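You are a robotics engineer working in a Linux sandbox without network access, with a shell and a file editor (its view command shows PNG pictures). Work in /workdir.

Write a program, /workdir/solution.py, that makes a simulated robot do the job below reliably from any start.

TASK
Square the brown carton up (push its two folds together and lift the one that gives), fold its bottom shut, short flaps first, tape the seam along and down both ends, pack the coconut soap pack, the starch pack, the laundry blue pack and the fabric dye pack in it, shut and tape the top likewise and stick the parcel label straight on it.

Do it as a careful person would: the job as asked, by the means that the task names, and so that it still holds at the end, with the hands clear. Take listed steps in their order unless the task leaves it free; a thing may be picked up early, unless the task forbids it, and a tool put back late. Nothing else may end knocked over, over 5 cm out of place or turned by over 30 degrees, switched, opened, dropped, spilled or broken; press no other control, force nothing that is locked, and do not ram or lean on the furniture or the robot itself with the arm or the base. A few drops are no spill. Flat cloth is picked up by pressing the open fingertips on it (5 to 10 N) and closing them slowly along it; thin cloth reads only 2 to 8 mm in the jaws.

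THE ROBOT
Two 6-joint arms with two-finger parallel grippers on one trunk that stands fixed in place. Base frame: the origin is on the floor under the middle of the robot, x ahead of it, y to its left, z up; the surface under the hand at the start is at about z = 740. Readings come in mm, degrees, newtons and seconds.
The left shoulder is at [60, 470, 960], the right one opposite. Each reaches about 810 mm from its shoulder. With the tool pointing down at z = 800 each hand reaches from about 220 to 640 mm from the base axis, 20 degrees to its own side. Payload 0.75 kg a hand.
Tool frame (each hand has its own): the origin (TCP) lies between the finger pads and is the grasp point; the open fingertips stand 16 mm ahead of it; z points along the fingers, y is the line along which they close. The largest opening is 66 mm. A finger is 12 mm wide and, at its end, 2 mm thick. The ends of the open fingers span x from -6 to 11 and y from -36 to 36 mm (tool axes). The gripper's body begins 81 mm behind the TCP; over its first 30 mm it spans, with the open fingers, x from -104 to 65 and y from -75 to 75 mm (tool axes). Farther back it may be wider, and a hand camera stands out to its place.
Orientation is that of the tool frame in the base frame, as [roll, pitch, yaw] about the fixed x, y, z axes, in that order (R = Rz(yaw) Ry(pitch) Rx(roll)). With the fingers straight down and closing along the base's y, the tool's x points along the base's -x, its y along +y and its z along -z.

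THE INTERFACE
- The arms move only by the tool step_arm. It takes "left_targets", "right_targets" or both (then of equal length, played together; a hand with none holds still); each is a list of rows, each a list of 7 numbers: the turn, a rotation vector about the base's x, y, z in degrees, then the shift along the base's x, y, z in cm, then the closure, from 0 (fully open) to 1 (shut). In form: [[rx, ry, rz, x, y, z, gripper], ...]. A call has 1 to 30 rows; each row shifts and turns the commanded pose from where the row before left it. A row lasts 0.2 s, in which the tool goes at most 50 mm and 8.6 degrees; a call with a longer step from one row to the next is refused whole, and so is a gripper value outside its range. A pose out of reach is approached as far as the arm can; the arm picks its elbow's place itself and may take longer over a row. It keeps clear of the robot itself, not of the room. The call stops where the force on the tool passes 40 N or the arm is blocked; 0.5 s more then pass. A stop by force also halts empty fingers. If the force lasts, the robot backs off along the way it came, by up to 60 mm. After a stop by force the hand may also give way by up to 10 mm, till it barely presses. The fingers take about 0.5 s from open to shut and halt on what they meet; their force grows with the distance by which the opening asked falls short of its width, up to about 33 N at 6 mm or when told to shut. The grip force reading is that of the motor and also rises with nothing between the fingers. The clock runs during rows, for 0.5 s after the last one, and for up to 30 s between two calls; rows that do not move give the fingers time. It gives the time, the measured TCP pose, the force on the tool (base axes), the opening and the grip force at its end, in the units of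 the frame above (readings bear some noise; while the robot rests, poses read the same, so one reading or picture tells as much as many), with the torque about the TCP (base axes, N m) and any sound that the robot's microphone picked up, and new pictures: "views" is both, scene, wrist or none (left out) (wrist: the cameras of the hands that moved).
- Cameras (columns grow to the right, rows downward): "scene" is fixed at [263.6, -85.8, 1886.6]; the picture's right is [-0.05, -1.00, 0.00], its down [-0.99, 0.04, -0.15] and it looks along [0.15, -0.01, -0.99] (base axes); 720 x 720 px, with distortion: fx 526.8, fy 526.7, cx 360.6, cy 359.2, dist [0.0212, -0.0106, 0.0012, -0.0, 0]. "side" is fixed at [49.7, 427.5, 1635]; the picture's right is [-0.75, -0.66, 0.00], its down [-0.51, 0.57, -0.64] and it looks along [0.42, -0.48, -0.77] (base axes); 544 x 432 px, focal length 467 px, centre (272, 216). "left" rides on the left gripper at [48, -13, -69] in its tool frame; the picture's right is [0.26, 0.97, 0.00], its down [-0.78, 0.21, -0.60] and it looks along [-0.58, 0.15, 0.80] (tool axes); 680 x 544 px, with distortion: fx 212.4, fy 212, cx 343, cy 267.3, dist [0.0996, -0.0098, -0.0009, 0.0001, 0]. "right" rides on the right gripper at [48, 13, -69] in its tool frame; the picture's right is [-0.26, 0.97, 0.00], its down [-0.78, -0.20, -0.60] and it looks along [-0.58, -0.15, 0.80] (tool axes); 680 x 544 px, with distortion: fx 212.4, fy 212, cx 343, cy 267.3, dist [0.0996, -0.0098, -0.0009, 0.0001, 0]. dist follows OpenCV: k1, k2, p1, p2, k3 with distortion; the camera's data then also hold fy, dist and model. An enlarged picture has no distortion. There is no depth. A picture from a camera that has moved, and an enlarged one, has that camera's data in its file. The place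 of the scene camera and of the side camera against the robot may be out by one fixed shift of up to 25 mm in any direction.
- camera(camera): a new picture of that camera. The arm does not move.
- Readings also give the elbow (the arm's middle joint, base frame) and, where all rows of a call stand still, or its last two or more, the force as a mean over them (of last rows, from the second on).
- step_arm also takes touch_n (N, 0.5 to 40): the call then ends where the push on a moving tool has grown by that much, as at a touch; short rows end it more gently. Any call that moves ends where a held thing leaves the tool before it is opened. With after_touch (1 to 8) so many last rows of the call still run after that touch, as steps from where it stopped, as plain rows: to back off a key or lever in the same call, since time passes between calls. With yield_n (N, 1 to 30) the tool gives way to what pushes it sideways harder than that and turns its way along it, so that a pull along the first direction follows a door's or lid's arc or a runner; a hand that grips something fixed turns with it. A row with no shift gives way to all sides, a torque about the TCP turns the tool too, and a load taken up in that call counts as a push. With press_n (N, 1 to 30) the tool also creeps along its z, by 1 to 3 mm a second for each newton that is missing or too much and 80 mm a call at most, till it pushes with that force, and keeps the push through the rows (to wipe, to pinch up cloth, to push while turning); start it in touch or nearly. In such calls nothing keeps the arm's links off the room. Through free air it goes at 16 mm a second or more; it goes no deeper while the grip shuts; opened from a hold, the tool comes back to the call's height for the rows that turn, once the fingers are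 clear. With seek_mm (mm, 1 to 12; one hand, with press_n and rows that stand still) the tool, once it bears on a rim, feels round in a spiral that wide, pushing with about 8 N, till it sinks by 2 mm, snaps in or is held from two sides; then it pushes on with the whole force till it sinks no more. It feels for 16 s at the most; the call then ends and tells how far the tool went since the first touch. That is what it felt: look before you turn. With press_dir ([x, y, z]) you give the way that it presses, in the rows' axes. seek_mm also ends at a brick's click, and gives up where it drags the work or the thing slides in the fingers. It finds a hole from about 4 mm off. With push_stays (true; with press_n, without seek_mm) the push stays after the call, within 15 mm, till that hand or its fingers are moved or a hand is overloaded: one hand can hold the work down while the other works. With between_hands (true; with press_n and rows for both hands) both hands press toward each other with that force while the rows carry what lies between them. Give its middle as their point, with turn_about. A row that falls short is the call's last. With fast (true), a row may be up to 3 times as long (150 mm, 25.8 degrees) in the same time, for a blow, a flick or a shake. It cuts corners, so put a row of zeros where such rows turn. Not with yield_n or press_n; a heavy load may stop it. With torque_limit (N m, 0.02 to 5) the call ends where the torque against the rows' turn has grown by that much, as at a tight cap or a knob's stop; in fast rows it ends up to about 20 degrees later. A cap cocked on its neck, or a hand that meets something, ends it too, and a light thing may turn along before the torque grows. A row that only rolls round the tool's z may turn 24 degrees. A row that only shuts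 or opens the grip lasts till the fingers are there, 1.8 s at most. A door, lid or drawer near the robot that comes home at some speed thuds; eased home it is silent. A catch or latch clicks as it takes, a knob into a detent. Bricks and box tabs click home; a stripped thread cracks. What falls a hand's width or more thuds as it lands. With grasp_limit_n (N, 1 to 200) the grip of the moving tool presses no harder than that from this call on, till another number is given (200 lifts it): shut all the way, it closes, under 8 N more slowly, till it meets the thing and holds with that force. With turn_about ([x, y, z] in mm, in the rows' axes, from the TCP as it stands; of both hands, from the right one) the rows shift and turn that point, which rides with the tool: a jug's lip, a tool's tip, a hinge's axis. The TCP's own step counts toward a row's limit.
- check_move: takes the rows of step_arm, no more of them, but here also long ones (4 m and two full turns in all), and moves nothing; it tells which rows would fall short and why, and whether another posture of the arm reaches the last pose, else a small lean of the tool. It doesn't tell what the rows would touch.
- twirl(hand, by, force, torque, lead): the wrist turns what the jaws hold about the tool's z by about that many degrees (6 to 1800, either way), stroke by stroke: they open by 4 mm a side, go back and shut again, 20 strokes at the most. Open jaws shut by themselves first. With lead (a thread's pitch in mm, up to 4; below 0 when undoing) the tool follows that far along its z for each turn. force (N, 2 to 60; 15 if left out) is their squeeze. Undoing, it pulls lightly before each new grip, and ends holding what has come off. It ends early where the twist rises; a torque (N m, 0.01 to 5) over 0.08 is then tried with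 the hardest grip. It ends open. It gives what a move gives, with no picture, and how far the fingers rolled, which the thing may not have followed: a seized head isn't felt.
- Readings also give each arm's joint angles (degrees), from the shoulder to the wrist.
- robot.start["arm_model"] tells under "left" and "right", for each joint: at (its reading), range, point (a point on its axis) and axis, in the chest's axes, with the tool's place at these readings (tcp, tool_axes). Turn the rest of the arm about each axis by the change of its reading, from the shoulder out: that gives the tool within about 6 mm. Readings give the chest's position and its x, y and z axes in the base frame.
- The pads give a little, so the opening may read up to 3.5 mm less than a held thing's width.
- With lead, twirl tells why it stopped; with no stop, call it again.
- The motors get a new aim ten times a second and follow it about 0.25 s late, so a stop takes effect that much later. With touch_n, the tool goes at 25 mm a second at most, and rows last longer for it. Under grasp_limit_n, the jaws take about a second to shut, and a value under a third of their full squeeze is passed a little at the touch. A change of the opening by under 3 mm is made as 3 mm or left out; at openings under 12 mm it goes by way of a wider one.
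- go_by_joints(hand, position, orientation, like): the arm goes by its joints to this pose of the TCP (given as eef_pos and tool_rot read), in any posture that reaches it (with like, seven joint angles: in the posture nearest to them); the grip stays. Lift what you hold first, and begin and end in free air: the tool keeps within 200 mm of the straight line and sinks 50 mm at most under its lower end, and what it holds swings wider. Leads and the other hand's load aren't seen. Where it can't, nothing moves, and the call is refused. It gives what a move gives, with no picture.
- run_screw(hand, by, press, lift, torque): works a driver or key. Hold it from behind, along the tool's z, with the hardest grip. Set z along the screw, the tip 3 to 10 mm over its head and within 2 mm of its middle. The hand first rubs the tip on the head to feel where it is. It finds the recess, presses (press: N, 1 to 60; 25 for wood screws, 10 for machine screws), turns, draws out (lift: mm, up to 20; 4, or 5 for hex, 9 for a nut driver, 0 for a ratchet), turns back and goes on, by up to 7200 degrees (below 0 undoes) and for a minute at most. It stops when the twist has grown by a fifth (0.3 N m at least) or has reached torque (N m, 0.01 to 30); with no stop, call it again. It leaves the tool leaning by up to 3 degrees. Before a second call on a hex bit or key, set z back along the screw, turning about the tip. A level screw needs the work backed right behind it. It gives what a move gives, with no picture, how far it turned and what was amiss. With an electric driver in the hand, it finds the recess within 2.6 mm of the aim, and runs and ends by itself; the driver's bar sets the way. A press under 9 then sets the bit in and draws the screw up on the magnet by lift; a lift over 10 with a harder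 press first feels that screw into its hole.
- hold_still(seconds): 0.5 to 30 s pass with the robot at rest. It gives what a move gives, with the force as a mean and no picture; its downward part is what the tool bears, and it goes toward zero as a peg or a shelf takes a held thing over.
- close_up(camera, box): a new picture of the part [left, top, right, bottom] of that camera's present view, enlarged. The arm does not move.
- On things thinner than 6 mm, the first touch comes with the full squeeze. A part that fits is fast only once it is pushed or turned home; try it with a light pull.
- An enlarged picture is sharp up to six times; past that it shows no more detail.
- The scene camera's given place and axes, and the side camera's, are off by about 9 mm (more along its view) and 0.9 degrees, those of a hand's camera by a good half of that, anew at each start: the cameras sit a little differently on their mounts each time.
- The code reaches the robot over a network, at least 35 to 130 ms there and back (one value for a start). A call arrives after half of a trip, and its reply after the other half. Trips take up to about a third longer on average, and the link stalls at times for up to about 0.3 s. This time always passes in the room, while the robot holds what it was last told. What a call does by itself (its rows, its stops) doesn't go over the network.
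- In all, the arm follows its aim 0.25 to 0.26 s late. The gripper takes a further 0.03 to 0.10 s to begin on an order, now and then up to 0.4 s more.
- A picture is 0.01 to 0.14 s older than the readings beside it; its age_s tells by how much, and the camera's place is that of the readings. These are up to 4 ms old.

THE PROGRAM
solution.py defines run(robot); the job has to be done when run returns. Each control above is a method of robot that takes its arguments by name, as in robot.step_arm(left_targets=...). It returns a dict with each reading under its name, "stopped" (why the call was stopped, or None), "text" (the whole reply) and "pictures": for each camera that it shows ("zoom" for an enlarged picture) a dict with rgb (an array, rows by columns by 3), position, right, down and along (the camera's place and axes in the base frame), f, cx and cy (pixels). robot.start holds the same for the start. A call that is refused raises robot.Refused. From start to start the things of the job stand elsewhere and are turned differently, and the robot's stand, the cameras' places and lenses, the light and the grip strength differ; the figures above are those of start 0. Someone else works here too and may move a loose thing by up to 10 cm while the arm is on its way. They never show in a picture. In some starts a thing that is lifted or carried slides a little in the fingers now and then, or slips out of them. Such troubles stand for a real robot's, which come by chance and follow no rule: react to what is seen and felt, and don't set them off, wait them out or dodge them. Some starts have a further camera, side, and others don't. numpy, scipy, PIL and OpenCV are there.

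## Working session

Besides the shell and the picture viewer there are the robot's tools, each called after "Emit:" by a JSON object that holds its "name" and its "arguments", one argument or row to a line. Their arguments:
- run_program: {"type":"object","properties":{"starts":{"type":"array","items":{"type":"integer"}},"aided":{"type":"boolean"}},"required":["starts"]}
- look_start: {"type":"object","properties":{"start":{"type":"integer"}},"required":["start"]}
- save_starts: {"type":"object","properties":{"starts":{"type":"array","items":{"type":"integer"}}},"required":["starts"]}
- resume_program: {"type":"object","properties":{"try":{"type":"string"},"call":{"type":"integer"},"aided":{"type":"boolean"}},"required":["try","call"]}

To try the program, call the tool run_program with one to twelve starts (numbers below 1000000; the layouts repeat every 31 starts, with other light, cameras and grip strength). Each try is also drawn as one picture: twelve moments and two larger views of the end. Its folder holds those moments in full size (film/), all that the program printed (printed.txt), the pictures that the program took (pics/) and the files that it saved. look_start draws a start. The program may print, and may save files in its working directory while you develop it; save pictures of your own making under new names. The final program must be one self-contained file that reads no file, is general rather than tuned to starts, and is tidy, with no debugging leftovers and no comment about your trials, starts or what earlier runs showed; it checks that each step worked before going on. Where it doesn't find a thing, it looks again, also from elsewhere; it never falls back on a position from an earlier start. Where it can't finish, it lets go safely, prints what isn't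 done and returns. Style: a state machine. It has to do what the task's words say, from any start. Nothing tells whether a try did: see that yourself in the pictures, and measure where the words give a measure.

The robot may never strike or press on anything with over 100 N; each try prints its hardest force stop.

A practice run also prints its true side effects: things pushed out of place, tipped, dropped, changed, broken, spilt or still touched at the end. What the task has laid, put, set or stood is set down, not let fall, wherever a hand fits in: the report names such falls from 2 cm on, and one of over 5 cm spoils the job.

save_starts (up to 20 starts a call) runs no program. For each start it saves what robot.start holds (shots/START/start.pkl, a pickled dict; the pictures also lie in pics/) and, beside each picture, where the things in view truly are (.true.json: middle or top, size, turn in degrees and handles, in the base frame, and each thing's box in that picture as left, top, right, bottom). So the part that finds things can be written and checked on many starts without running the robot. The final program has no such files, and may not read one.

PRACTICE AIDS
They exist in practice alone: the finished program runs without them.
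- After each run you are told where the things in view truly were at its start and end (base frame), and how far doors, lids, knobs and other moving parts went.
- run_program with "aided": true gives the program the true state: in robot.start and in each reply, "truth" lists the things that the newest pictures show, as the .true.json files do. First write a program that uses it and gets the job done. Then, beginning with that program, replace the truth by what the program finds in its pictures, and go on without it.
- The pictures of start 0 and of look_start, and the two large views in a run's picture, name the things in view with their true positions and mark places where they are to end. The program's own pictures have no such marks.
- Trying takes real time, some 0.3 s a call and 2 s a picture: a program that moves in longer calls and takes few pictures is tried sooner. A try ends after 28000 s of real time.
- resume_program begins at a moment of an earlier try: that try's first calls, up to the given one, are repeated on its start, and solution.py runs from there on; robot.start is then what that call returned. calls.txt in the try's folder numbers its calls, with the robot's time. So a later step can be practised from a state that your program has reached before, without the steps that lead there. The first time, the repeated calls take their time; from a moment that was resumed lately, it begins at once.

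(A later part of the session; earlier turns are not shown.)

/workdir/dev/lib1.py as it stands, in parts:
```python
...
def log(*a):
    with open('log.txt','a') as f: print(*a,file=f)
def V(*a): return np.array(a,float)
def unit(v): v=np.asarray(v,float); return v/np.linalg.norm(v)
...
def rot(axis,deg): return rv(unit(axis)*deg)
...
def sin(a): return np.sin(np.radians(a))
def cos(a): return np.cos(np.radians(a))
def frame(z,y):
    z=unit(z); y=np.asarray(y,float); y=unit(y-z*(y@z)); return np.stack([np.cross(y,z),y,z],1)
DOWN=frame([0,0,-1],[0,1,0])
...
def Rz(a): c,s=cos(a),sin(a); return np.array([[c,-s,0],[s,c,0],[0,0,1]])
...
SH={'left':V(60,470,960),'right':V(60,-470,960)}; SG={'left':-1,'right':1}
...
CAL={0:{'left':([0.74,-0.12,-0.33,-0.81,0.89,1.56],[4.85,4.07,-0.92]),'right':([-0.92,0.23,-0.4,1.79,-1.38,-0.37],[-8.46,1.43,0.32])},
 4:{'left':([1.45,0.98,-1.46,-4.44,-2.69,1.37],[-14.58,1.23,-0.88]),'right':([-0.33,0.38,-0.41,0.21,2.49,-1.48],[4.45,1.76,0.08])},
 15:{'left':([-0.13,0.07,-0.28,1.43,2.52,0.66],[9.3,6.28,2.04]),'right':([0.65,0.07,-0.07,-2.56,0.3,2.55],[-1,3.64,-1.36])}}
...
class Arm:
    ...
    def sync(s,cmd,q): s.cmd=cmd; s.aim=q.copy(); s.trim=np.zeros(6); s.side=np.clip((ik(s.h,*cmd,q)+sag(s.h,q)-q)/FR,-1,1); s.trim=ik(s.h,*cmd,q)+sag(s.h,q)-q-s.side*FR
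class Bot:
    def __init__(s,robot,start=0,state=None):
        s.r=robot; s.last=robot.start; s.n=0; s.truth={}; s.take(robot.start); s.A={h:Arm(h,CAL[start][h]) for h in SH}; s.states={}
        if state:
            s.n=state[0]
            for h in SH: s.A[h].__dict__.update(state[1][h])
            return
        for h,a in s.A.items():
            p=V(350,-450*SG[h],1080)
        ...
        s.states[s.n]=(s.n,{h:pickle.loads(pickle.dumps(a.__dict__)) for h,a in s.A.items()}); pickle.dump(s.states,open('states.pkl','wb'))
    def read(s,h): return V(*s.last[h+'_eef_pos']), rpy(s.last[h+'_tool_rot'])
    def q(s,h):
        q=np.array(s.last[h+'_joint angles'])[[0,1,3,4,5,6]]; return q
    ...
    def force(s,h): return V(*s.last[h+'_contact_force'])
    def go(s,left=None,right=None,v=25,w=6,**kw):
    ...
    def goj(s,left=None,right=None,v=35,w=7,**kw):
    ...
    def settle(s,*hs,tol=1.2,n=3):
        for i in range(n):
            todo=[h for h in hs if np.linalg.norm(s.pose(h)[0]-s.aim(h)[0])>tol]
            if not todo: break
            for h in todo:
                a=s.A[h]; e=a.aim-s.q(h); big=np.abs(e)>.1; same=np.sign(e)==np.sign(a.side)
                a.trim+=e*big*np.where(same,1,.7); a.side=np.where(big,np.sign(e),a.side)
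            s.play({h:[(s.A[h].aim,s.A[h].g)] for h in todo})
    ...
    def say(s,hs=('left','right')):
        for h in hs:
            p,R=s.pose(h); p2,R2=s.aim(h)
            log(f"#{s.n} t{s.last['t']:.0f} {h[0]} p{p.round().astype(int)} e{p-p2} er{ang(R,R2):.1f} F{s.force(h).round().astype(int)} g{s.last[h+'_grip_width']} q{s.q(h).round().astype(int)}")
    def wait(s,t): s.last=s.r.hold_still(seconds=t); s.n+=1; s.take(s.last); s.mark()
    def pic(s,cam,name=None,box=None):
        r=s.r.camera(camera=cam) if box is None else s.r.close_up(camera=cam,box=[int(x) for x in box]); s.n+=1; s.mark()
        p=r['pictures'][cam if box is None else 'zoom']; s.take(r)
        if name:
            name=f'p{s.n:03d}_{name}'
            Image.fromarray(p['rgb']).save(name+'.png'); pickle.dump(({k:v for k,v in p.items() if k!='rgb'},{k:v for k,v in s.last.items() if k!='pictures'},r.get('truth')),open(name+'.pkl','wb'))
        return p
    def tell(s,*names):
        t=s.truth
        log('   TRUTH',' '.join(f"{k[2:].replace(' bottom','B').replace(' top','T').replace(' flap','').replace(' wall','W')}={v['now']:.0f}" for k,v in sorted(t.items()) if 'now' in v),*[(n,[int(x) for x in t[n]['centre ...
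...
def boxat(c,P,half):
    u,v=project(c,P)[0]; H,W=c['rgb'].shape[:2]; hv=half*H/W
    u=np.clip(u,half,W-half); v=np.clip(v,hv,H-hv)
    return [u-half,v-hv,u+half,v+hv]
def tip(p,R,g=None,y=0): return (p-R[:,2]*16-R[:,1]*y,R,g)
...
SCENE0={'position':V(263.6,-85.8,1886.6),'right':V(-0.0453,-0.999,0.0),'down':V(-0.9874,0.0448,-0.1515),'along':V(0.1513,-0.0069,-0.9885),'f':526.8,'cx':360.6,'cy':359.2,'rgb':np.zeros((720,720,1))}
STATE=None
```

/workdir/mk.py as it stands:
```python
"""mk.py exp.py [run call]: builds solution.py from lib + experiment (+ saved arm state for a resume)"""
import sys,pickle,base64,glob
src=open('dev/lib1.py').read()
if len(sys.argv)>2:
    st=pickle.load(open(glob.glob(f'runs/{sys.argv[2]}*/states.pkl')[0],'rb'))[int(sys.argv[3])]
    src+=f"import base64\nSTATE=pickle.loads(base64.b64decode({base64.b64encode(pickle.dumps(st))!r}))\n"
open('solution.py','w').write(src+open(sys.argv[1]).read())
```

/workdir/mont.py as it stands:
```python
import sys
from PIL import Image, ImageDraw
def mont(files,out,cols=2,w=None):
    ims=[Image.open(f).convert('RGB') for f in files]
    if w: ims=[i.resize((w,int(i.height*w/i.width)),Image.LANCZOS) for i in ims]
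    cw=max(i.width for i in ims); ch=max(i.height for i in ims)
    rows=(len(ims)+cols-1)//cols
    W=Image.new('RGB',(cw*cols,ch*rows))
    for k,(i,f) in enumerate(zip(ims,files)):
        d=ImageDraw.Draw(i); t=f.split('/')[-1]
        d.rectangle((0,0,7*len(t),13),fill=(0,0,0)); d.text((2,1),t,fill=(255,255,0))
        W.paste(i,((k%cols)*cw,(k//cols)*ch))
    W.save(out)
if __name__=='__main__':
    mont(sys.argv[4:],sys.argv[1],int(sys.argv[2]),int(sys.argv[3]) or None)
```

```bash
cd /workdir && python3 - <<'E'
s=open('dev/lib1.py').read()
old=s[s.index("class Bot:"):s.index("    def read(s,h)")]
new='''SCN={0:263.6,4:-89.0,15:97.6}
GUN={0:([374.,-422,769],-3),4:([357.,-332,769],0),15:([357.,-382,769],0)}
class Bot:
    def __init__(s,robot,state=None):
        s.r=robot; s.last=robot.start; s.n=0; s.truth={}; s.take(robot.start); s.states={}
        if state:
            s.n=state[0]; s.M=state[2]; s.A={h:Arm(h,CAL[s.M['start']][h]) for h in SH}
            for h in SH: s.A[h].__dict__.update(state[1][h])
            return
        P=robot.start['pictures']; start=min(SCN,key=lambda k:abs(SCN[k]-P['scene']['position'][0]))
        s.M=dict(start=start,T0=s.truth,cams={k:dict({a:b for a,b in P[k].items() if a!='rgb'},shape=P[k]['rgb'].shape) for k in ('scene','side') if k in P})
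        s.A={h:Arm(h,CAL[start][h]) for h in SH}
        for h,a in s.A.items():
            p=V(350,-450*SG[h],1080)
            s.last=robot.go_by_joints(hand=h,position=list(p),orientation=[180,0,180]); s.n+=1; a.sync((p,DOWN),s.q(h)); a.trim*=0
    def take(s,r):
        if r.get('truth'): s.truth={t['name'].replace('brown carton','c').replace('blue tape ',''):t for t in r['truth']}
    def mark(s):
        s.states[s.n]=(s.n,{h:pickle.loads(pickle.dumps(a.__dict__)) for h,a in s.A.items()},pickle.loads(pickle.dumps(s.M))); pickle.dump(s.states,open('states.pkl','wb'))
    def look(s,name,P,mm=250,cam='side',also=()):
        c=s.M['cams'][cam]; s.pic(cam,name,boxat(c,P,c['f']*mm/np.linalg.norm(P-c['position']))); s.tell(*also)
'''
s=s.replace(old,new).replace("H,W=c['rgb'].shape[:2]","H,W=c['shape'][:2]")
s=s[:s.index('SIDE0=')]+'STATE=None\n'
s=s.replace("a.trim+=e*big*np.where(same,1,.7); a.side=np.where(big,np.sign(e),a.side)","a.trim+=e*big*np.where(same,.9,.5); a.side=np.where(big,np.sign(e)*np.where(same,np.maximum(np.abs(a.side),.8),.5),a.side)")
s=s.replace("""F{s.force(h).round().astype(int)} g""","""F{s.force(h).round().astype(int)} T{(100*V(*s.last[h+'_wrist_torque'])).round().astype(int)} g""")
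s=s.replace("e{p-p2} er","e{(p-p2).round().astype(int)} er").replace("""    with open('log.txt','a') as f: print(*a,file=f)""","""    with open('log.txt','a') as f: print(re.sub(r'\\[ ','[',re.sub(r'  +',' ',' '.join(str(x) for x in a))),file=f)""")
open('dev/lib1.py','w').write(s)
E
cat > dev/e7.py <<'E'
def square(b):
    c=b.M['T0']['c']; C=V(*c['centre']); C[2]=740; u=Rz(c['yaw'])@X; w=np.cross(Z,u)
    P=lambda a,z,s=0: C+u*a+Z*z+w*s
    look=lambda n: b.look(n,P(30,60),cam='scene')
    tl=lambda a: frame(-Z*cos(a)+u*sin(a),-u)
    RL=tl(28); RR=tl(-28)
    b.goj(left=tip(P(-118,100),RL,1.0),right=tip(P(272,100),RR,1.0))
    b.go(left=tip(P(-118,15),RL),right=tip(P(272,15),RR),v=15)
    b.go(left=tip(P(-118,-1),RL),right=tip(P(272,3),RR),v=5); b.settle('right')
    b.go(right=tip(P(240,3),RR),v=5); look('b')
    arc=lambda a: tip(P(112+150*cos(a)-np.interp(a,[0,20,45,70],[24,24,12,8]),max(3,150*sin(a)-10)),RR)
    b.go(right=[arc(a) for a in (10,20,30)],v=8); look('s30')
    b.go(right=[arc(a) for a in (40,50,60,70)],v=10); look('s70')
    b.go(right=tip(P(230,150),RR),v=10); look('t0')
    b.go(left=tip(P(-170,100),RL),right=tip(P(230,220),RR),v=15); look('t1')
    b.go(left=tip(P(-170,230),RL))
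    RD=frame(-Z,w)
    for amax in (100,115):
        a0=b.truth['c left wall']['now']; C=V(*b.truth['c']['centre']); C[2]=740
        top=lambda a,d: tip(P(40+150*cos(a),150*sin(a)+4+d),RD,0.)
        b.goj(right=top(a0,40)); b.go(right=top(a0,-3),v=8)
        b.go(right=[top(a,-3) for a in np.linspace(a0,amax,8)],v=8); look('o%d'%amax)
        b.go(right=[top(a,-3) for a in np.linspace(amax,amax-12,3)]+[top(amax-12,50)],v=8); b.wait(1); look('r%d'%amax)
    b.wait(10); look('r')
def gun(b):
    H,yaw=GUN[b.M['start']]; gx=Rz(yaw)@X; gy=np.cross(Z,gx); R=frame(-Z,gy); G=V(*H)+gx*45
    b.goj(right=(G+Z*100,R,0.)); b.go(right=(G-Z*2,R),v=15); b.settle('right')
    b.go(right=[(None,None,1.)]*4); b.look('g0',G+gx*50,also=['gun'])
    b.go(right=(G+Z*60,R),v=10); b.look('g1',G+gx*50,also=['gun']); b.pic('right','w1')
    b.go(right=(G+Z*200,R),v=20)
    b.wait(3); b.look('g2',G+gx*50+Z*200,also=['gun'])
    a=unit([1,1,0]); s=np.cross(Z,a); R0=frame(a,-s); ro=V(-183.5,-38,0)
    def at(p,t): R=rot(a,t*np.sign(np.cross(a,Z)@s))@R0; return (p-R@ro,R)
    S=V(560,-230,752)
    b.goj(right=(V(420,-380,1100),frame(a*cos(45)-Z*sin(45),-s)))
    b.goj(right=at(S+Z*120,0)); b.look('g3',S+Z*200,also=['gun']); b.pic('right','w3')
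    b.go(right=at(S+Z*10,0),v=15); b.go(right=at(S-Z*4,0),v=4); b.look('g4',S+Z*50,150,also=['gun'])
    for d in (30,60,100,140): b.go(right=at(S-Z*4+s*d,0),v=8); b.look('h%03d'%d,S+s*70+Z*50,150,also=['gun'])
    b.pic('right','w4')
    b.go(right=at(S+Z*40+s*160,0),v=8); b.look('up',S+s*70+Z*50,150,also=['gun'])
def label(b):
    t=b.M['T0']['parcel label']; L=V(*t['centre']); d=np.cross(Z,Rz(t['yaw'])@X); l=np.cross(Z,d)
    b.goj(right=(L-d*50+Z*80,frame(-Z,l),0.)); b.pic('right','l0')
    b.goj(right=(L-d*55+l*80+Z*30,frame(-Z*cos(20)-l*sin(20),d),0.)); b.pic('right','l1')
    b.go(right=(L-d*55+l*80+Z*130,None))
    a=unit(d*cos(35)-Z*sin(35)); R=frame(a,Z)
    E=L-d*57
    try:
        b.goj(right=(E-a*40+Z*20,R,0.6)); b.pic('right','l2')
        b.go(right=(E-a*30,R,0.6),v=8); b.settle('right'); b.pic('right','l3')
        b.go(right=(E-a*4,R,0.6),v=8); b.settle('right'); b.pic('right','l4')
        b.go(right=[(None,None,1.)]*4); b.pic('right','l5'); b.look('l5s',L,150,also=['parcel label'])
        b.go(right=(E-a*4-d*20+Z*40,R),v=8); b.pic('right','l6'); b.look('l6s',L,150,also=['parcel label'])
        b.go(right=(E-a*4-d*20+Z*140,R),v=8); b.pic('right','l7'); b.look('l7s',L+Z*80,150,also=['parcel label'])
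    except Exception as e: log('ERR',repr(e))
def run(robot):
    b=Bot(robot,STATE)
    {0:gun,4:square,15:label}[b.M['start']](b)
E
python3 mk.py dev/e7.py
cat > show.sh <<'E'
# show.sh start [cols] [width] : log and montage of the latest run of that start
R=$(ls -d /workdir/runs/*_start$1 | sort | tail -1); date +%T; echo $R; cat $R/log.txt; tail -3 $R/printed.txt | cut -c1-300; python3 /workdir/mont.py /workdir/v/s$1.png ${2:-4} ${3:-400} $R/p[0-9]*.png
E
```

```text
(no output)
```

Emit:
{"name": "run_program", "arguments": {
  "starts": [0,4,15],
  "aided": true
}}

```text
start 0: the program ran to its end; ended at 41 s after 33 calls; force stops 0; side effects: tape gun is still touched; picture: runs/010_start0/film.png
truly, at the start (base frame, mm): brown carton middle [407.0, -59.0, 742.0], turned -99.0 degrees; coconut soap pack middle [347.0, 238.0, 762.0], turned 37.0 degrees; brown carton inside top [363.0, -53.0, 818.0], turned -99.0 degrees; starch pack middle [400.0, 168.0, 761.0], turned 37.0 degrees; laundry blue pack middle [449.0, 315.0, 759.0], turned 37.0 degrees; fabric dye pack middle [502.0, 245.0, 758.0], turned 37.0 degrees; parcel label middle [483.0, -575.0, 815.0], turned -115.0 degrees; goods tray middle [425.0, 241.0, 745.0], turned -53.0 degrees; brown carton back bottom flap middle [296.0, -194.0, 751.0], turned to 0.0 degrees (shut 90.0, open 0.0); brown carton back wall middle [384.0, -208.0, 751.0], turned to 178.0 degrees (shut 90.0, open 0.0); brown carton front bottom flap middle [319.0, -46.0, 742.0], turned to 0.0 degrees (shut 90.0, open 0.0); brown carton left bottom flap middle [328.0, -12.0, 748.0], turned to 0.0 degrees (shut 90.0, open 0.0); brown carton left wall middle [412.0, -25.0, 748.0], turned to 2.0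 degrees (shut 90.0, open 0.0); brown carton back top flap middle [472.0, -221.0, 751.0], turned to 0.0 degrees (shut 90.0, open 0.0); brown carton front top flap middle [495.0, -73.0, 742.0], turned to 0.0 degrees (shut 90.0, open 0.0); brown carton left top flap middle [496.0, -38.0, 748.0], turned to 0.0 degrees (shut 90.0, open 0.0)
truly, at the end (base frame, mm): brown carton middle [367.0, -58.0, 742.0], turned -92.0 degrees; coconut soap pack middle [347.0, 238.0, 762.0], turned 37.0 degrees; brown carton inside top [323.0, -57.0, 818.0], turned -92.0 degrees; starch pack middle [400.0, 168.0, 761.0], turned 37.0 degrees; laundry blue pack middle [449.0, 315.0, 759.0], turned 37.0 degrees; fabric dye pack middle [502.0, 245.0, 758.0], turned 37.0 degrees; parcel label middle [483.0, -575.0, 815.0], turned -115.0 degrees; blue tape gun middle [499.0, -143.0, 917.0], turned 47.0 degrees; brown carton back top flap middle [451.0, -211.0, 751.0], turned to 0.0 degrees (shut 90.0, open 0.0); brown carton front top flap middle [456.0, -61.0, 742.0], turned to -0.0 degrees (shut 90.0, open 0.0); brown carton left top flap middle [453.0, -26.0, 748.0], turned to 0.0 degrees (shut 90.0, open 0.0); brown carton back wall middle [362.0, -208.0, 751.0], turned to 178.0 degrees (shut 90.0, open 0.0); brown carton left wall middle [369.0, -23.0, 748.0], turned to 2.0 degrees (shut 90.0, open 0.0); brown carton back bottom flap middle [273.0, -205.0, 751.0], turned to 0.0 degrees (shut 90.0, open 0.0); brown carton front bottom flap middle [279.0, -55.0, 742.0], turned to 0.0 degrees (shut 90.0, open 0.0); brown carton left bottom flap middle [284.0, -20.0, 748.0], turned to 0.0 degrees (shut 90.0, open 0.0)
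truly, parts that move: brown carton back bottom flap turns from 90 (shut) to 0 (open) degrees: 0 at the start, 0 to 0 on the way, 0 at the end; brown carton back wall turns from 90 (shut) to 0 (open) degrees: 178 at the start, 178 to 178 on the way, 178 at the end; brown carton front bottom flap turns from 90 (shut) to 0 (open) degrees: 0 at the start, 0 to 0 on the way, 0 at the end; brown carton left bottom flap turns from 90 (shut) to 0 (open) degrees: 0 at the start, 0 to 0 on the way, 0 at the end; brown carton left wall turns from 90 (shut) to 0 (open) degrees: 2 at the start, 2 to 2 on the way, 2 at the end; brown carton back top flap turns from 90 (shut) to 0 (open) degrees: 0 at the start, 0 to 0 on the way, 0 at the end; brown carton front top flap turns from 90 (shut) to 0 (open) degrees: 0 at the start, 0 to 0 on the way, -0 at the end; brown carton left top flap turns from 90 (shut) to 0 (open) degrees: 0 at the start, 0 to 0 on the way, 0 at the end

start 4: the program crashed; ended at 32 s after 20 calls; force stops 2, the hardest at 50 N; side effects: carton back is still touched; picture: runs/010_start4/film.png
truly, at the start (base frame, mm): brown carton middle [446.0, 40.0, 742.0], turned -90.0 degrees; coconut soap pack middle [499.0, 308.0, 762.0], turned 55.0 degrees; brown carton inside top [401.0, 40.0, 818.0], turned -90.0 degrees; starch pack middle [572.0, 259.0, 761.0], turned 55.0 degrees; laundry blue pack middle [572.0, 414.0, 759.0], turned 55.0 degrees; fabric dye pack middle [644.0, 364.0, 758.0], turned 55.0 degrees; parcel label middle [420.0, -472.0, 815.0], turned -90.0 degrees; brown carton back bottom flap middle [357.0, -110.0, 751.0], turned to 0.0 degrees (shut 90.0, open 0.0); brown carton back wall middle [446.0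, -110.0, 751.0], turned to 178.0 degrees (shut 90.0, open 0.0); brown carton front bottom flap middle [357.0, 40.0, 742.0], turned to 0.0 degrees (shut 90.0, open 0.0); brown carton left bottom flap middle [361.0, 75.0, 748.0], turned to 0.0 degrees (shut 90.0, open 0.0); brown carton left wall middle [446.0, 75.0, 748.0], turned to 2.0 degrees (shut 90.0, open 0.0); brown carton back top flap middle [535.0, -110.0, 751.0], turned to 0.0 degrees (shut 90.0, open 0.0); goods tray middle [572.0, 336.0, 745.0], turned -35.0 degrees; brown carton left top flap middle [531.0, 75.0, 748.0], turned to 0.0 degrees (shut 90.0, open 0.0); brown carton front top flap middle [535.0, 40.0, 742.0], turned to 0.0 degrees (shut 90.0, open 0.0)
truly, at the end (base frame, mm): brown carton middle [451.0, 49.0, 746.0], turned -93.0 degrees; coconut soap pack middle [499.0, 308.0, 762.0], turned 55.0 degrees; brown carton inside top [406.0, 48.0, 822.0], turned -93.0 degrees; starch pack middle [572.0, 259.0, 761.0], turned 55.0 degrees; laundry blue pack middle [572.0, 414.0, 759.0], turned 55.0 degrees; fabric dye pack middle [644.0, 364.0, 758.0], turned 55.0 degrees; parcel label middle [420.0, -472.0, 815.0], turned -90.0 degrees; brown carton back wall middle [443.0, -101.0, 749.0], turned to 178.0 degrees (shut 90.0, open 0.0); brown carton back top flap middle [532.0, -106.0, 749.0], turned to 0.0 degrees (shut 90.0, open 0.0); brown carton back bottom flap middle [354.0, -97.0, 749.0], turned to 0.0 degrees (shut 90.0, open 0.0); blue tape gun middle [455.0, -327.0, 769.0], turned -7.0 degrees; brown carton front top flap middle [540.0, 44.0, 746.0], turned to 0.1 degrees (shut 90.0, open 0.0); brown carton front bottom flap middle [362.0, 53.0, 746.0], turned to -0.0 degrees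 (shut 90.0, open 0.0); brown carton left wall middle [453.0, 83.0, 753.0], turned to 2.0 degrees (shut 90.0, open 0.0); brown carton left top flap middle [538.0, 79.0, 753.0], turned to 0.0 degrees (shut 90.0, open 0.0); brown carton left bottom flap middle [368.0, 88.0, 753.0], turned to 0.0 degrees (shut 90.0, open 0.0)
truly, parts that move: brown carton back bottom flap turns from 90 (shut) to 0 (open) degrees: 0 at the start, 0 to 0 on the way, 0 at the end; brown carton back wall turns from 90 (shut) to 0 (open) degrees: 178 at the start, 178 to 178 on the way, 178 at the end; brown carton front bottom flap turns from 90 (shut) to 0 (open) degrees: 0 at the start, 0 to 0 on the way, -0 at the end; brown carton left bottom flap turns from 90 (shut) to 0 (open) degrees: 0 at the start, 0 to 0 on the way, 0 at the end; brown carton left wall turns from 90 (shut) to 0 (open) degrees: 2 at the start, 2 to 2 on the way, 2 at the end; brown carton back top flap turns from 90 (shut) to 0 (open) degrees: 0 at the start, 0 to 0 on the way, 0 at the end; brown carton left top flap turns from 90 (shut) to 0 (open) degrees: 0 at the start, 0 to 0 on the way, 0 at the end; brown carton front top flap turns from 90 (shut) to 0 (open) degrees: 0 at the start, 0 to 0.1 on the way, 0.1 at the end
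Traceback (most recent call last):
  File "solution.py", line 242, in run
    {0:gun,4:square,15:label}[b.M['start']](b)
    ~~~~~~~~~~~~~~~~~~~~~~~~~~~~~~~~~~~~~~~^^^
  File "solution.py", line 206, in square
    b.go(right=[top(a,-3) for a in np.linspace(a0,amax,8)],v=8); look('o%d'%amax)
    ~~~~^^^^^^^^^^^^^^^^^^^^^^^^^^^^^^^^^^^^^^^^^^^^^^^^^^^^^^^
  File "solution.py", line 99, in go
    q=s.A[h].solve(p+(p2-p)*k/n,rv(r*k/n)@R,q); assert q is not None and margin(q)>0,('path',h,p2,q)
                                                       ^^^^^^^^^^^^^^^^^^^^^^^^^^^^^
AssertionError: ('path', 'right', array([448. ,  -4.5, 906.6]), None)

start 15: the program ran to its end; ended at 26 s after 24 calls; force stops 0; side effects: parcel label is still touched; picture: runs/010_start15/film.png
truly, at the start (base frame, mm): brown carton middle [446.0, -10.0, 742.0], turned -90.0 degrees; coconut soap pack middle [427.0, 347.0, 762.0], turned -34.0 degrees; brown carton inside top [401.0, -10.0, 818.0], turned -90.0 degrees; starch pack middle [377.0, 274.0, 761.0], turned -34.0 degrees; laundry blue pack middle [533.0, 274.0, 759.0], turned -34.0 degrees; fabric dye pack middle [483.0, 202.0, 758.0], turned -34.0 degrees; parcel label middle [420.0, -522.0, 815.0], turned -90.0 degrees; brown carton back bottom flap middle [357.0, -160.0, 751.0], turned to 0.0 degrees (shut 90.0, open 0.0); brown carton back wall middle [446.0, -160.0, 751.0], turned to 178.0 degrees (shut 90.0, open 0.0); brown carton front bottom flap middle [357.0, -10.0, 742.0], turned to 0.0 degrees (shut 90.0, open 0.0); brown carton left bottom flap middle [361.0, 25.0, 748.0], turned to 0.0 degrees (shut 90.0, open 0.0); goods tray middle [455.0, 274.0, 745.0], turned -124.0 degrees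; brown carton left wall middle [446.0, 25.0, 748.0], turned to 2.0 degrees (shut 90.0, open 0.0); brown carton back top flap middle [535.0, -160.0, 751.0], turned to 0.0 degrees (shut 90.0, open 0.0); brown carton front top flap middle [535.0, -10.0, 742.0], turned to 0.0 degrees (shut 90.0, open 0.0); brown carton left top flap middle [531.0, 25.0, 748.0], turned to 0.0 degrees (shut 90.0, open 0.0)
truly, at the end (base frame, mm): brown carton middle [446.0, -10.0, 742.0], turned -90.0 degrees; coconut soap pack middle [427.0, 347.0, 762.0], turned -34.0 degrees; brown carton inside top [401.0, -10.0, 818.0], turned -90.0 degrees; starch pack middle [377.0, 274.0, 761.0], turned -34.0 degrees; laundry blue pack middle [533.0, 274.0, 759.0], turned -34.0 degrees; fabric dye pack middle [483.0, 202.0, 758.0], turned -34.0 degrees; parcel label middle [385.0, -519.0, 919.0], turned -88.0 degrees; label feeder middle [446.0, -522.0, 777.0], turned -90.0 degrees; blue tape gun middle [451.0, -364.0, 769.0], turned 0.0 degrees; orange t-shirt middle [404.0, 634.0, 776.0], its own corners (two of the hem, then the upper outer ends) [[325.0, 630.0, 745.0], [397.0, 638.0, 745.0], [453.0, 536.0, 745.0], [349.0, 711.0, 745.0]], the middle of its top edge [488.0, 611.0, 749.0], 20% lying open; white wash basket middle [401.0, 625.0, 780.0], turned -90.0 degrees; goods tray middle [455.0, 274.0, 745.0], turned -124.0 degrees; brown carton back bottom flap middle [357.0, -160.0, 751.0], turned to 0.0 degrees (shut 90.0, open 0.0); carton leaflet middle [746.0, -470.0, 873.0], turned -90.0 degrees; brown carton back wall middle [446.0, -160.0, 751.0], turned to 178.0 degrees (shut 90.0, open 0.0); folded orange t-shirt middle [651.0, 591.0, 771.0], turned -89.0 degrees
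truly, parts that move: brown carton back bottom flap turns from 90 (shut) to 0 (open) degrees: 0 at the start, 0 to 0 on the way, 0 at the end; brown carton back wall turns from 90 (shut) to 0 (open) degrees: 178 at the start, 178 to 178 on the way, 178 at the end; brown carton front bottom flap turns from 90 (shut) to 0 (open) degrees: 0 at the start, 0 to 0 on the way, 0 at the end; brown carton left bottom flap turns from 90 (shut) to 0 (open) degrees: 0 at the start, 0 to 0 on the way, 0 at the end; brown carton left wall turns from 90 (shut) to 0 (open) degrees: 2 at the start, 2 to 2 on the way, 2 at the end; brown carton back top flap turns from 90 (shut) to 0 (open) degrees: 0 at the start, 0 to 0 on the way, 0 at the end; brown carton front top flap turns from 90 (shut) to 0 (open) degrees: 0 at the start, 0 to 0 on the way, 0 at the end; brown carton left top flap turns from 90 (shut) to 0 (open) degrees: 0 at the start, 0 to 0 on the way, 0 at the end
```

```bash
cd /workdir && sh show.sh 0 4 420; sh show.sh 4 4 400 | head -30; sh show.sh 15 4 420
```

```text
16:06:42
/workdir/runs/010_start0
#3 t5 r p[419 -423 868] e[0 1 -1] er0.4 F[3 0 4] T[3 21 -2] g65.9 q[8 13 112 -2 57 10]
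#4 t7 r p[418 -424 765] e[-1 1 -2] er0.5 F[3 0 3] T[4 28 -4] g65.9 q[8 26 116 -2 39 11]
#5 t8 r p[418 -425 764] e[-1 -1 -3] er0.3 F[10 2 -6] T[-7 28 3] g65.9 q[8 26 116 -2 39 10]
#6 t9 r p[419 -425 768] e[0 -1 1] er0.1 F[6 0 -8] T[7 -23 -3] g65.9 q[8 26 116 -2 39 10]
#7 t10 r p[418 -424 768] e[-1 1 1] er0.2 F[3 -2 2] T[-2 28 0] g65.9 q[8 26 117 -2 39 11]
#8 t11 r p[418 -423 768] e[-1 2 1] er0.1 F[0 0 3] T[30 5 -4] g21.8 q[8 26 117 -2 39 10]
 TRUTH backB=0 backT=0 backW=178 frontT=0 ('c', [407, -59, 742], -99.0, 0) ('gun', [468, -409, 769], -4.0, 0)
#10 t13 r p[418 -422 826] e[-1 2 -3] er0.5 F[0 -1 -12] T[0 8 3] g21.8 q[8 18 115 -2 50 11]
 TRUTH backB=0 backT=0 backW=178 frontT=0 ('c', [407, -59, 742], -99.0, 0) ('gun', [469, -408, 816], -3.0, 13)
#13 t16 r p[418 -423 966] e[-1 1 -3] er0.4 F[0 0 -12] T[-3 11 -4] g21.8 q[8 4 103 -2 74 10]
 TRUTH backB=0 backT=0 backW=178 rightT=-0 rightW=2 ('c', [407, -59, 742], -99.0, 0) ('gun', [469, -409, 949], -3.0, 23)
#16 t24 r p[421 -380 1097] e[1 0 -3] er0.4 F[11 0 0] T[3 18 16] g21.8 q[-1 -17 112 36 59 120]
#17 t27 r p[588 -256 1048] e[1 0 -7] er1.1 F[-12 -4 -3] T[4 7 19] g21.8 q[11 19 106 126 48 41]
 TRUTH backT=0 backW=178 frontT=0 rightT=-0 rightW=2 ('c', [407, -59, 742], -99.0, 0) ('gun', [615, -254, 999], 47.0, 112)
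#20 t30 r p[586 -256 939] e[-1 0 -7] er1.2 F[0 -1 2] T[-29 35 -7] g21.8 q[11 33 109 136 60 25]
#21 t31 r p[588 -256 935] e[1 1 4] er1.3 F[-9 -3 6] T[5 32 -2] g21.8 q[11 34 109 138 62 25]
 TRUTH backT=0 backW=178 frontT=0 leftT=0 leftW=2 ('c', [407, -59, 742], -99.0, 0) ('gun', [614, -252, 886], 49.0, 114)
#23 t33 r p[567 -237 935] e[1 -1 3] er0.6 F[11 2 -7] T[5 19 -2] g21.8 q[15 33 113 142 62 21]
 TRUTH backB=0 backT=0 backW=178 frontT=0 leftT=0 leftW=2 ('c', [407, -59, 742], -99.0, 0) ('gun', [594, -233, 887], 47.0, 114)
#25 t34 r p[545 -216 935] e[1 -2 4] er0.8 F[11 2 -7] T[7 17 -6] g21.8 q[19 31 116 147 63 17]
 TRUTH backB=0 backT=0 backW=178 frontT=0 leftT=0 leftW=2 ('c', [407, -59, 742], -99.0, 0) ('gun', [571, -213, 887], 47.0, 114)
#27 t36 r p[517 -187 935] e[1 -1 4] er0.9 F[10 3 -6] T[0 18 -1] g21.8 q[24 29 120 154 63 13]
 TRUTH backB=0 backT=0 backW=178 frontB=0 frontT=0 leftB=0 leftT=0 leftW=2 ('c', [407, -59, 742], -99.0, 0) ('gun', [544, -184, 887], 48.0, 114)
#29 t38 r p[491 -161 935] e[3 -3 4] er0.6 F[10 4 -7] T[3 7 -9] g21.8 q[30 28 123 161 64 9]
 TRUTH backB=0 backT=0 backW=178 frontB=0 frontT=-0 leftB=0 leftT=0 leftW=2 ('c', [378, -58, 742], -94.0, 0) ('gun', [517, -157, 887], 46.0, 114)
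#32 t40 r p[473 -145 966] e[-1 -1 -10] er1.5 F[10 5 -15] T[12 -11 10] g21.8 q[34 21 125 164 56 9]
 TRUTH backB=0 backT=0 backW=178 frontB=0 frontT=-0 leftB=0 leftT=0 leftW=2 ('c', [367, -58, 742], -92.0, 0) ('gun', [499, -143, 917], 47.0, 112)
16:06:43
/workdir/runs/010_start4
#3 t6 l p[446 166 854] e[0 1 0] er0.3 F[-12 7 2] T[10 28 -25] g0.0 q[26 29 94 38 52 6]
#3 t6 r p[444 -240 854] e[-2 0 0] er0.2 F[4 0 5] T[-5 19 13] g0.0 q[20 22 107 36 46 -3]
#4 t8 l p[445 165 770] e[-1 0 1] er0.3 F[3 -1 5] T[1 25 -19] g0.0 q[26 38 96 45 42 -4]
#4 t8 r p[445 -235 778] e[-1 4 9] er1.0 F[-7 -2 18] T[-27 7 10] g0.0 q[20 32 108 45 36 -15]
#5 t9 l p[445 165 754] e[-1 -1 1] er0.3 F[-12 7 8] T[4 24 -20] g0.0 q[26 40 96 47 41 -6]
#5 t9 r p[449 -231 775] e[3 9 18] er2.1 F[-14 -3 26] T[-48 -10 4] g0.0 q[20 33 108 47 36 -17]
#6 t10 r p[452 -230 774] e[6 9 17] er3.1 F[-10 2 37] T[-71 -24 -3] g0.0 q[20 33 107 48 35 -18]
 STOP stopped in row 1 (right hand): the force on the tool passed its limit at 50 N (the readings are from after the stop); the commanded pose is now the measured one
#7 t11 r p[452 -229 776] e[0 0 0] er0.0 F[0 0 2] T[7 6 -2] g0.0 q[21 32 107 47 35 -18]
 STOP stopped in row 6 (right hand): the force on the tool passed its limit at 40 N (the readings are from after the stop); the commanded pose is now the measured one
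#8 t13 r p[457 -226 766] e[0 0 0] er0.0 F[6 4 -1] T[-1 11 8] g0.0 q[21 34 106 46 34 -14]
 TRUTH backB=0 backT=0 backW=178 frontB=0 frontT=0 leftB=0 leftT=0 leftW=2 ('c', [446, 40, 742], -90.0, 0)
#10 t16 r p[445 -205 795] e[-1 -15 -24] er3.6 F[-2 -1 -8] T[2 -22 -16] g0.0 q[25 31 103 36 40 1]
 TRUTH backB=0 backT=0 backW=178 frontB=0 frontT=0 leftB=0 leftT=0 leftW=2 ('c', [448, 46, 744], -93.0, 1)
#12 t19 r p[452 -136 858] e[6 -13 -27] er3.8 F[-12 -8 0] T[11 -20 -10] g0.0 q[33 30 90 28 48 19]
 TRUTH backB=0 backT=0 backW=178 frontB=-0 frontT=-0 leftB=0 leftT=0 leftW=2 ('c', [448, 46, 744], -93.0, 1)
#14 t22 r p[450 -209 879] e[4 -12 -25] er3.3 F[12 8 -4] T[-4 -28 -12] g0.0 q[24 22 99 30 51 10]
 TRUTH backB=0 backT=0 backW=178 frontB=-0 frontT=-0 leftB=0 leftT=0 leftW=2 ('c', [448, 46, 744], -93.0, 1)
#16 t24 l p[445 219 858] e[-1 1 4] er0.9 F[13 -5 -5] T[-6 -32 24] g0.0 q[20 24 100 40 53 -1]
#16 t24 r p[456 -209 949] e[10 -11 -25] er4.0 F[-1 1 -8] T[9 -20 -10] g0.0 q[24 18 92 26 62 17]
 TRUTH backT=0 backW=178 frontB=-0 frontT=-0 leftB=0 leftT=0 leftW=2 ('c', [448, 46, 742], -93.0, 0)
#18 t27 l p[445 220 988] e[-1 2 4] er0.8 F[-2 -1 -8] T[-11 -23 18] g0.0 q[20 15 89 33 71 12]
#19 t30 r p[452 -159 782] e[4 -15 -24] er4.1 F[-12 -11 2] T[-7 1 -1] g65.9 q[40 43 78 -3 60 133]
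#20 t32 r p[455 -157 764] e[7 -13 2] er3.0 F[-2 -2 34] T[-24 118 7] g65.1 q[40 45 78 -3 56 133]
    q=s.A[h].solve(p+(p2-p)*k/n,rv(r*k/n)@R,q); assert q is not None and margin(q)>0,('path',h,p2,q)
                                                       ^^^^^^^^^^^^^^^^^^^^^^^^^^^^^
AssertionError: ('path', 'right', array([448. ,  -4.5, 906.6]), None)
16:06:44
/workdir/runs/010_start15
#3 t5 r p[369 -523 896] e[-1 -1 1] er0.5 F[1 0 5] T[-2 22 10] g66.0 q[-11 1 122 2 58 -13]
#5 t8 r p[365 -442 844] e[0 0 -1] er0.2 F[2 0 5] T[-2 15 -8] g66.0 q[16 9 126 -22 53 120]
#7 t10 r p[366 -441 944] e[1 1 -1] er0.3 F[1 -1 -7] T[2 -25 7] g66.0 q[16 -2 118 -18 71 112]
#8 t13 r p[332 -522 860] e[1 0 2] er0.8 F[5 -2 -2] T[-3 14 4] g26.0 q[-28 -4 168 -32 -42 98]
#10 t15 r p[337 -522 830] e[-1 0 -2] er0.5 F[-6 1 9] T[2 26 3] g26.0 q[-27 9 167 -26 -51 90]
#11 t16 r p[339 -522 832] e[0 0 0] er0.5 F[4 -5 -15] T[0 -18 3] g26.0 q[-26 9 167 -24 -52 90]
#13 t17 r p[360 -521 816] e[0 1 -1] er0.3 F[-5 0 11] T[6 28 4] g26.0 q[-22 16 163 -19 -54 88]
#14 t18 r p[361 -522 818] e[1 0 0] er0.4 F[0 2 -13] T[-1 -22 -5] g26.0 q[-22 16 163 -20 -54 88]
#16 t20 r p[365 -524 826] e[5 -2 8] er2.1 F[-12 2 10] T[14 -22 7] g3.7 q[-22 14 163 -19 -54 88]
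 TRUTH backB=0 backT=0 backW=178 ('c', [446, -10, 742], -90.0, 0) ('parcel label', [423, -521, 820], -88.0, 0)
#19 t22 r p[339 -521 858] e[0 1 0] er0.2 F[8 -3 -12] T[1 -30 -4] g0.0 q[-26 -2 167 -30 -41 98]
 TRUTH backB=0 backT=0 backW=178 ('c', [446, -10, 742], -90.0, 0) ('parcel label', [395, -519, 836], -88.0, 21)
#22 t26 r p[340 -521 959] e[0 1 2] er0.7 F[3 2 -6] T[-11 0 -23] g0.0 q[-26 -34 158 -97 -22 173]
 TRUTH backB=0 backW=178 ('c', [446, -10, 742], -90.0, 0) ('parcel label', [385, -519, 919], -88.0, 47)
```

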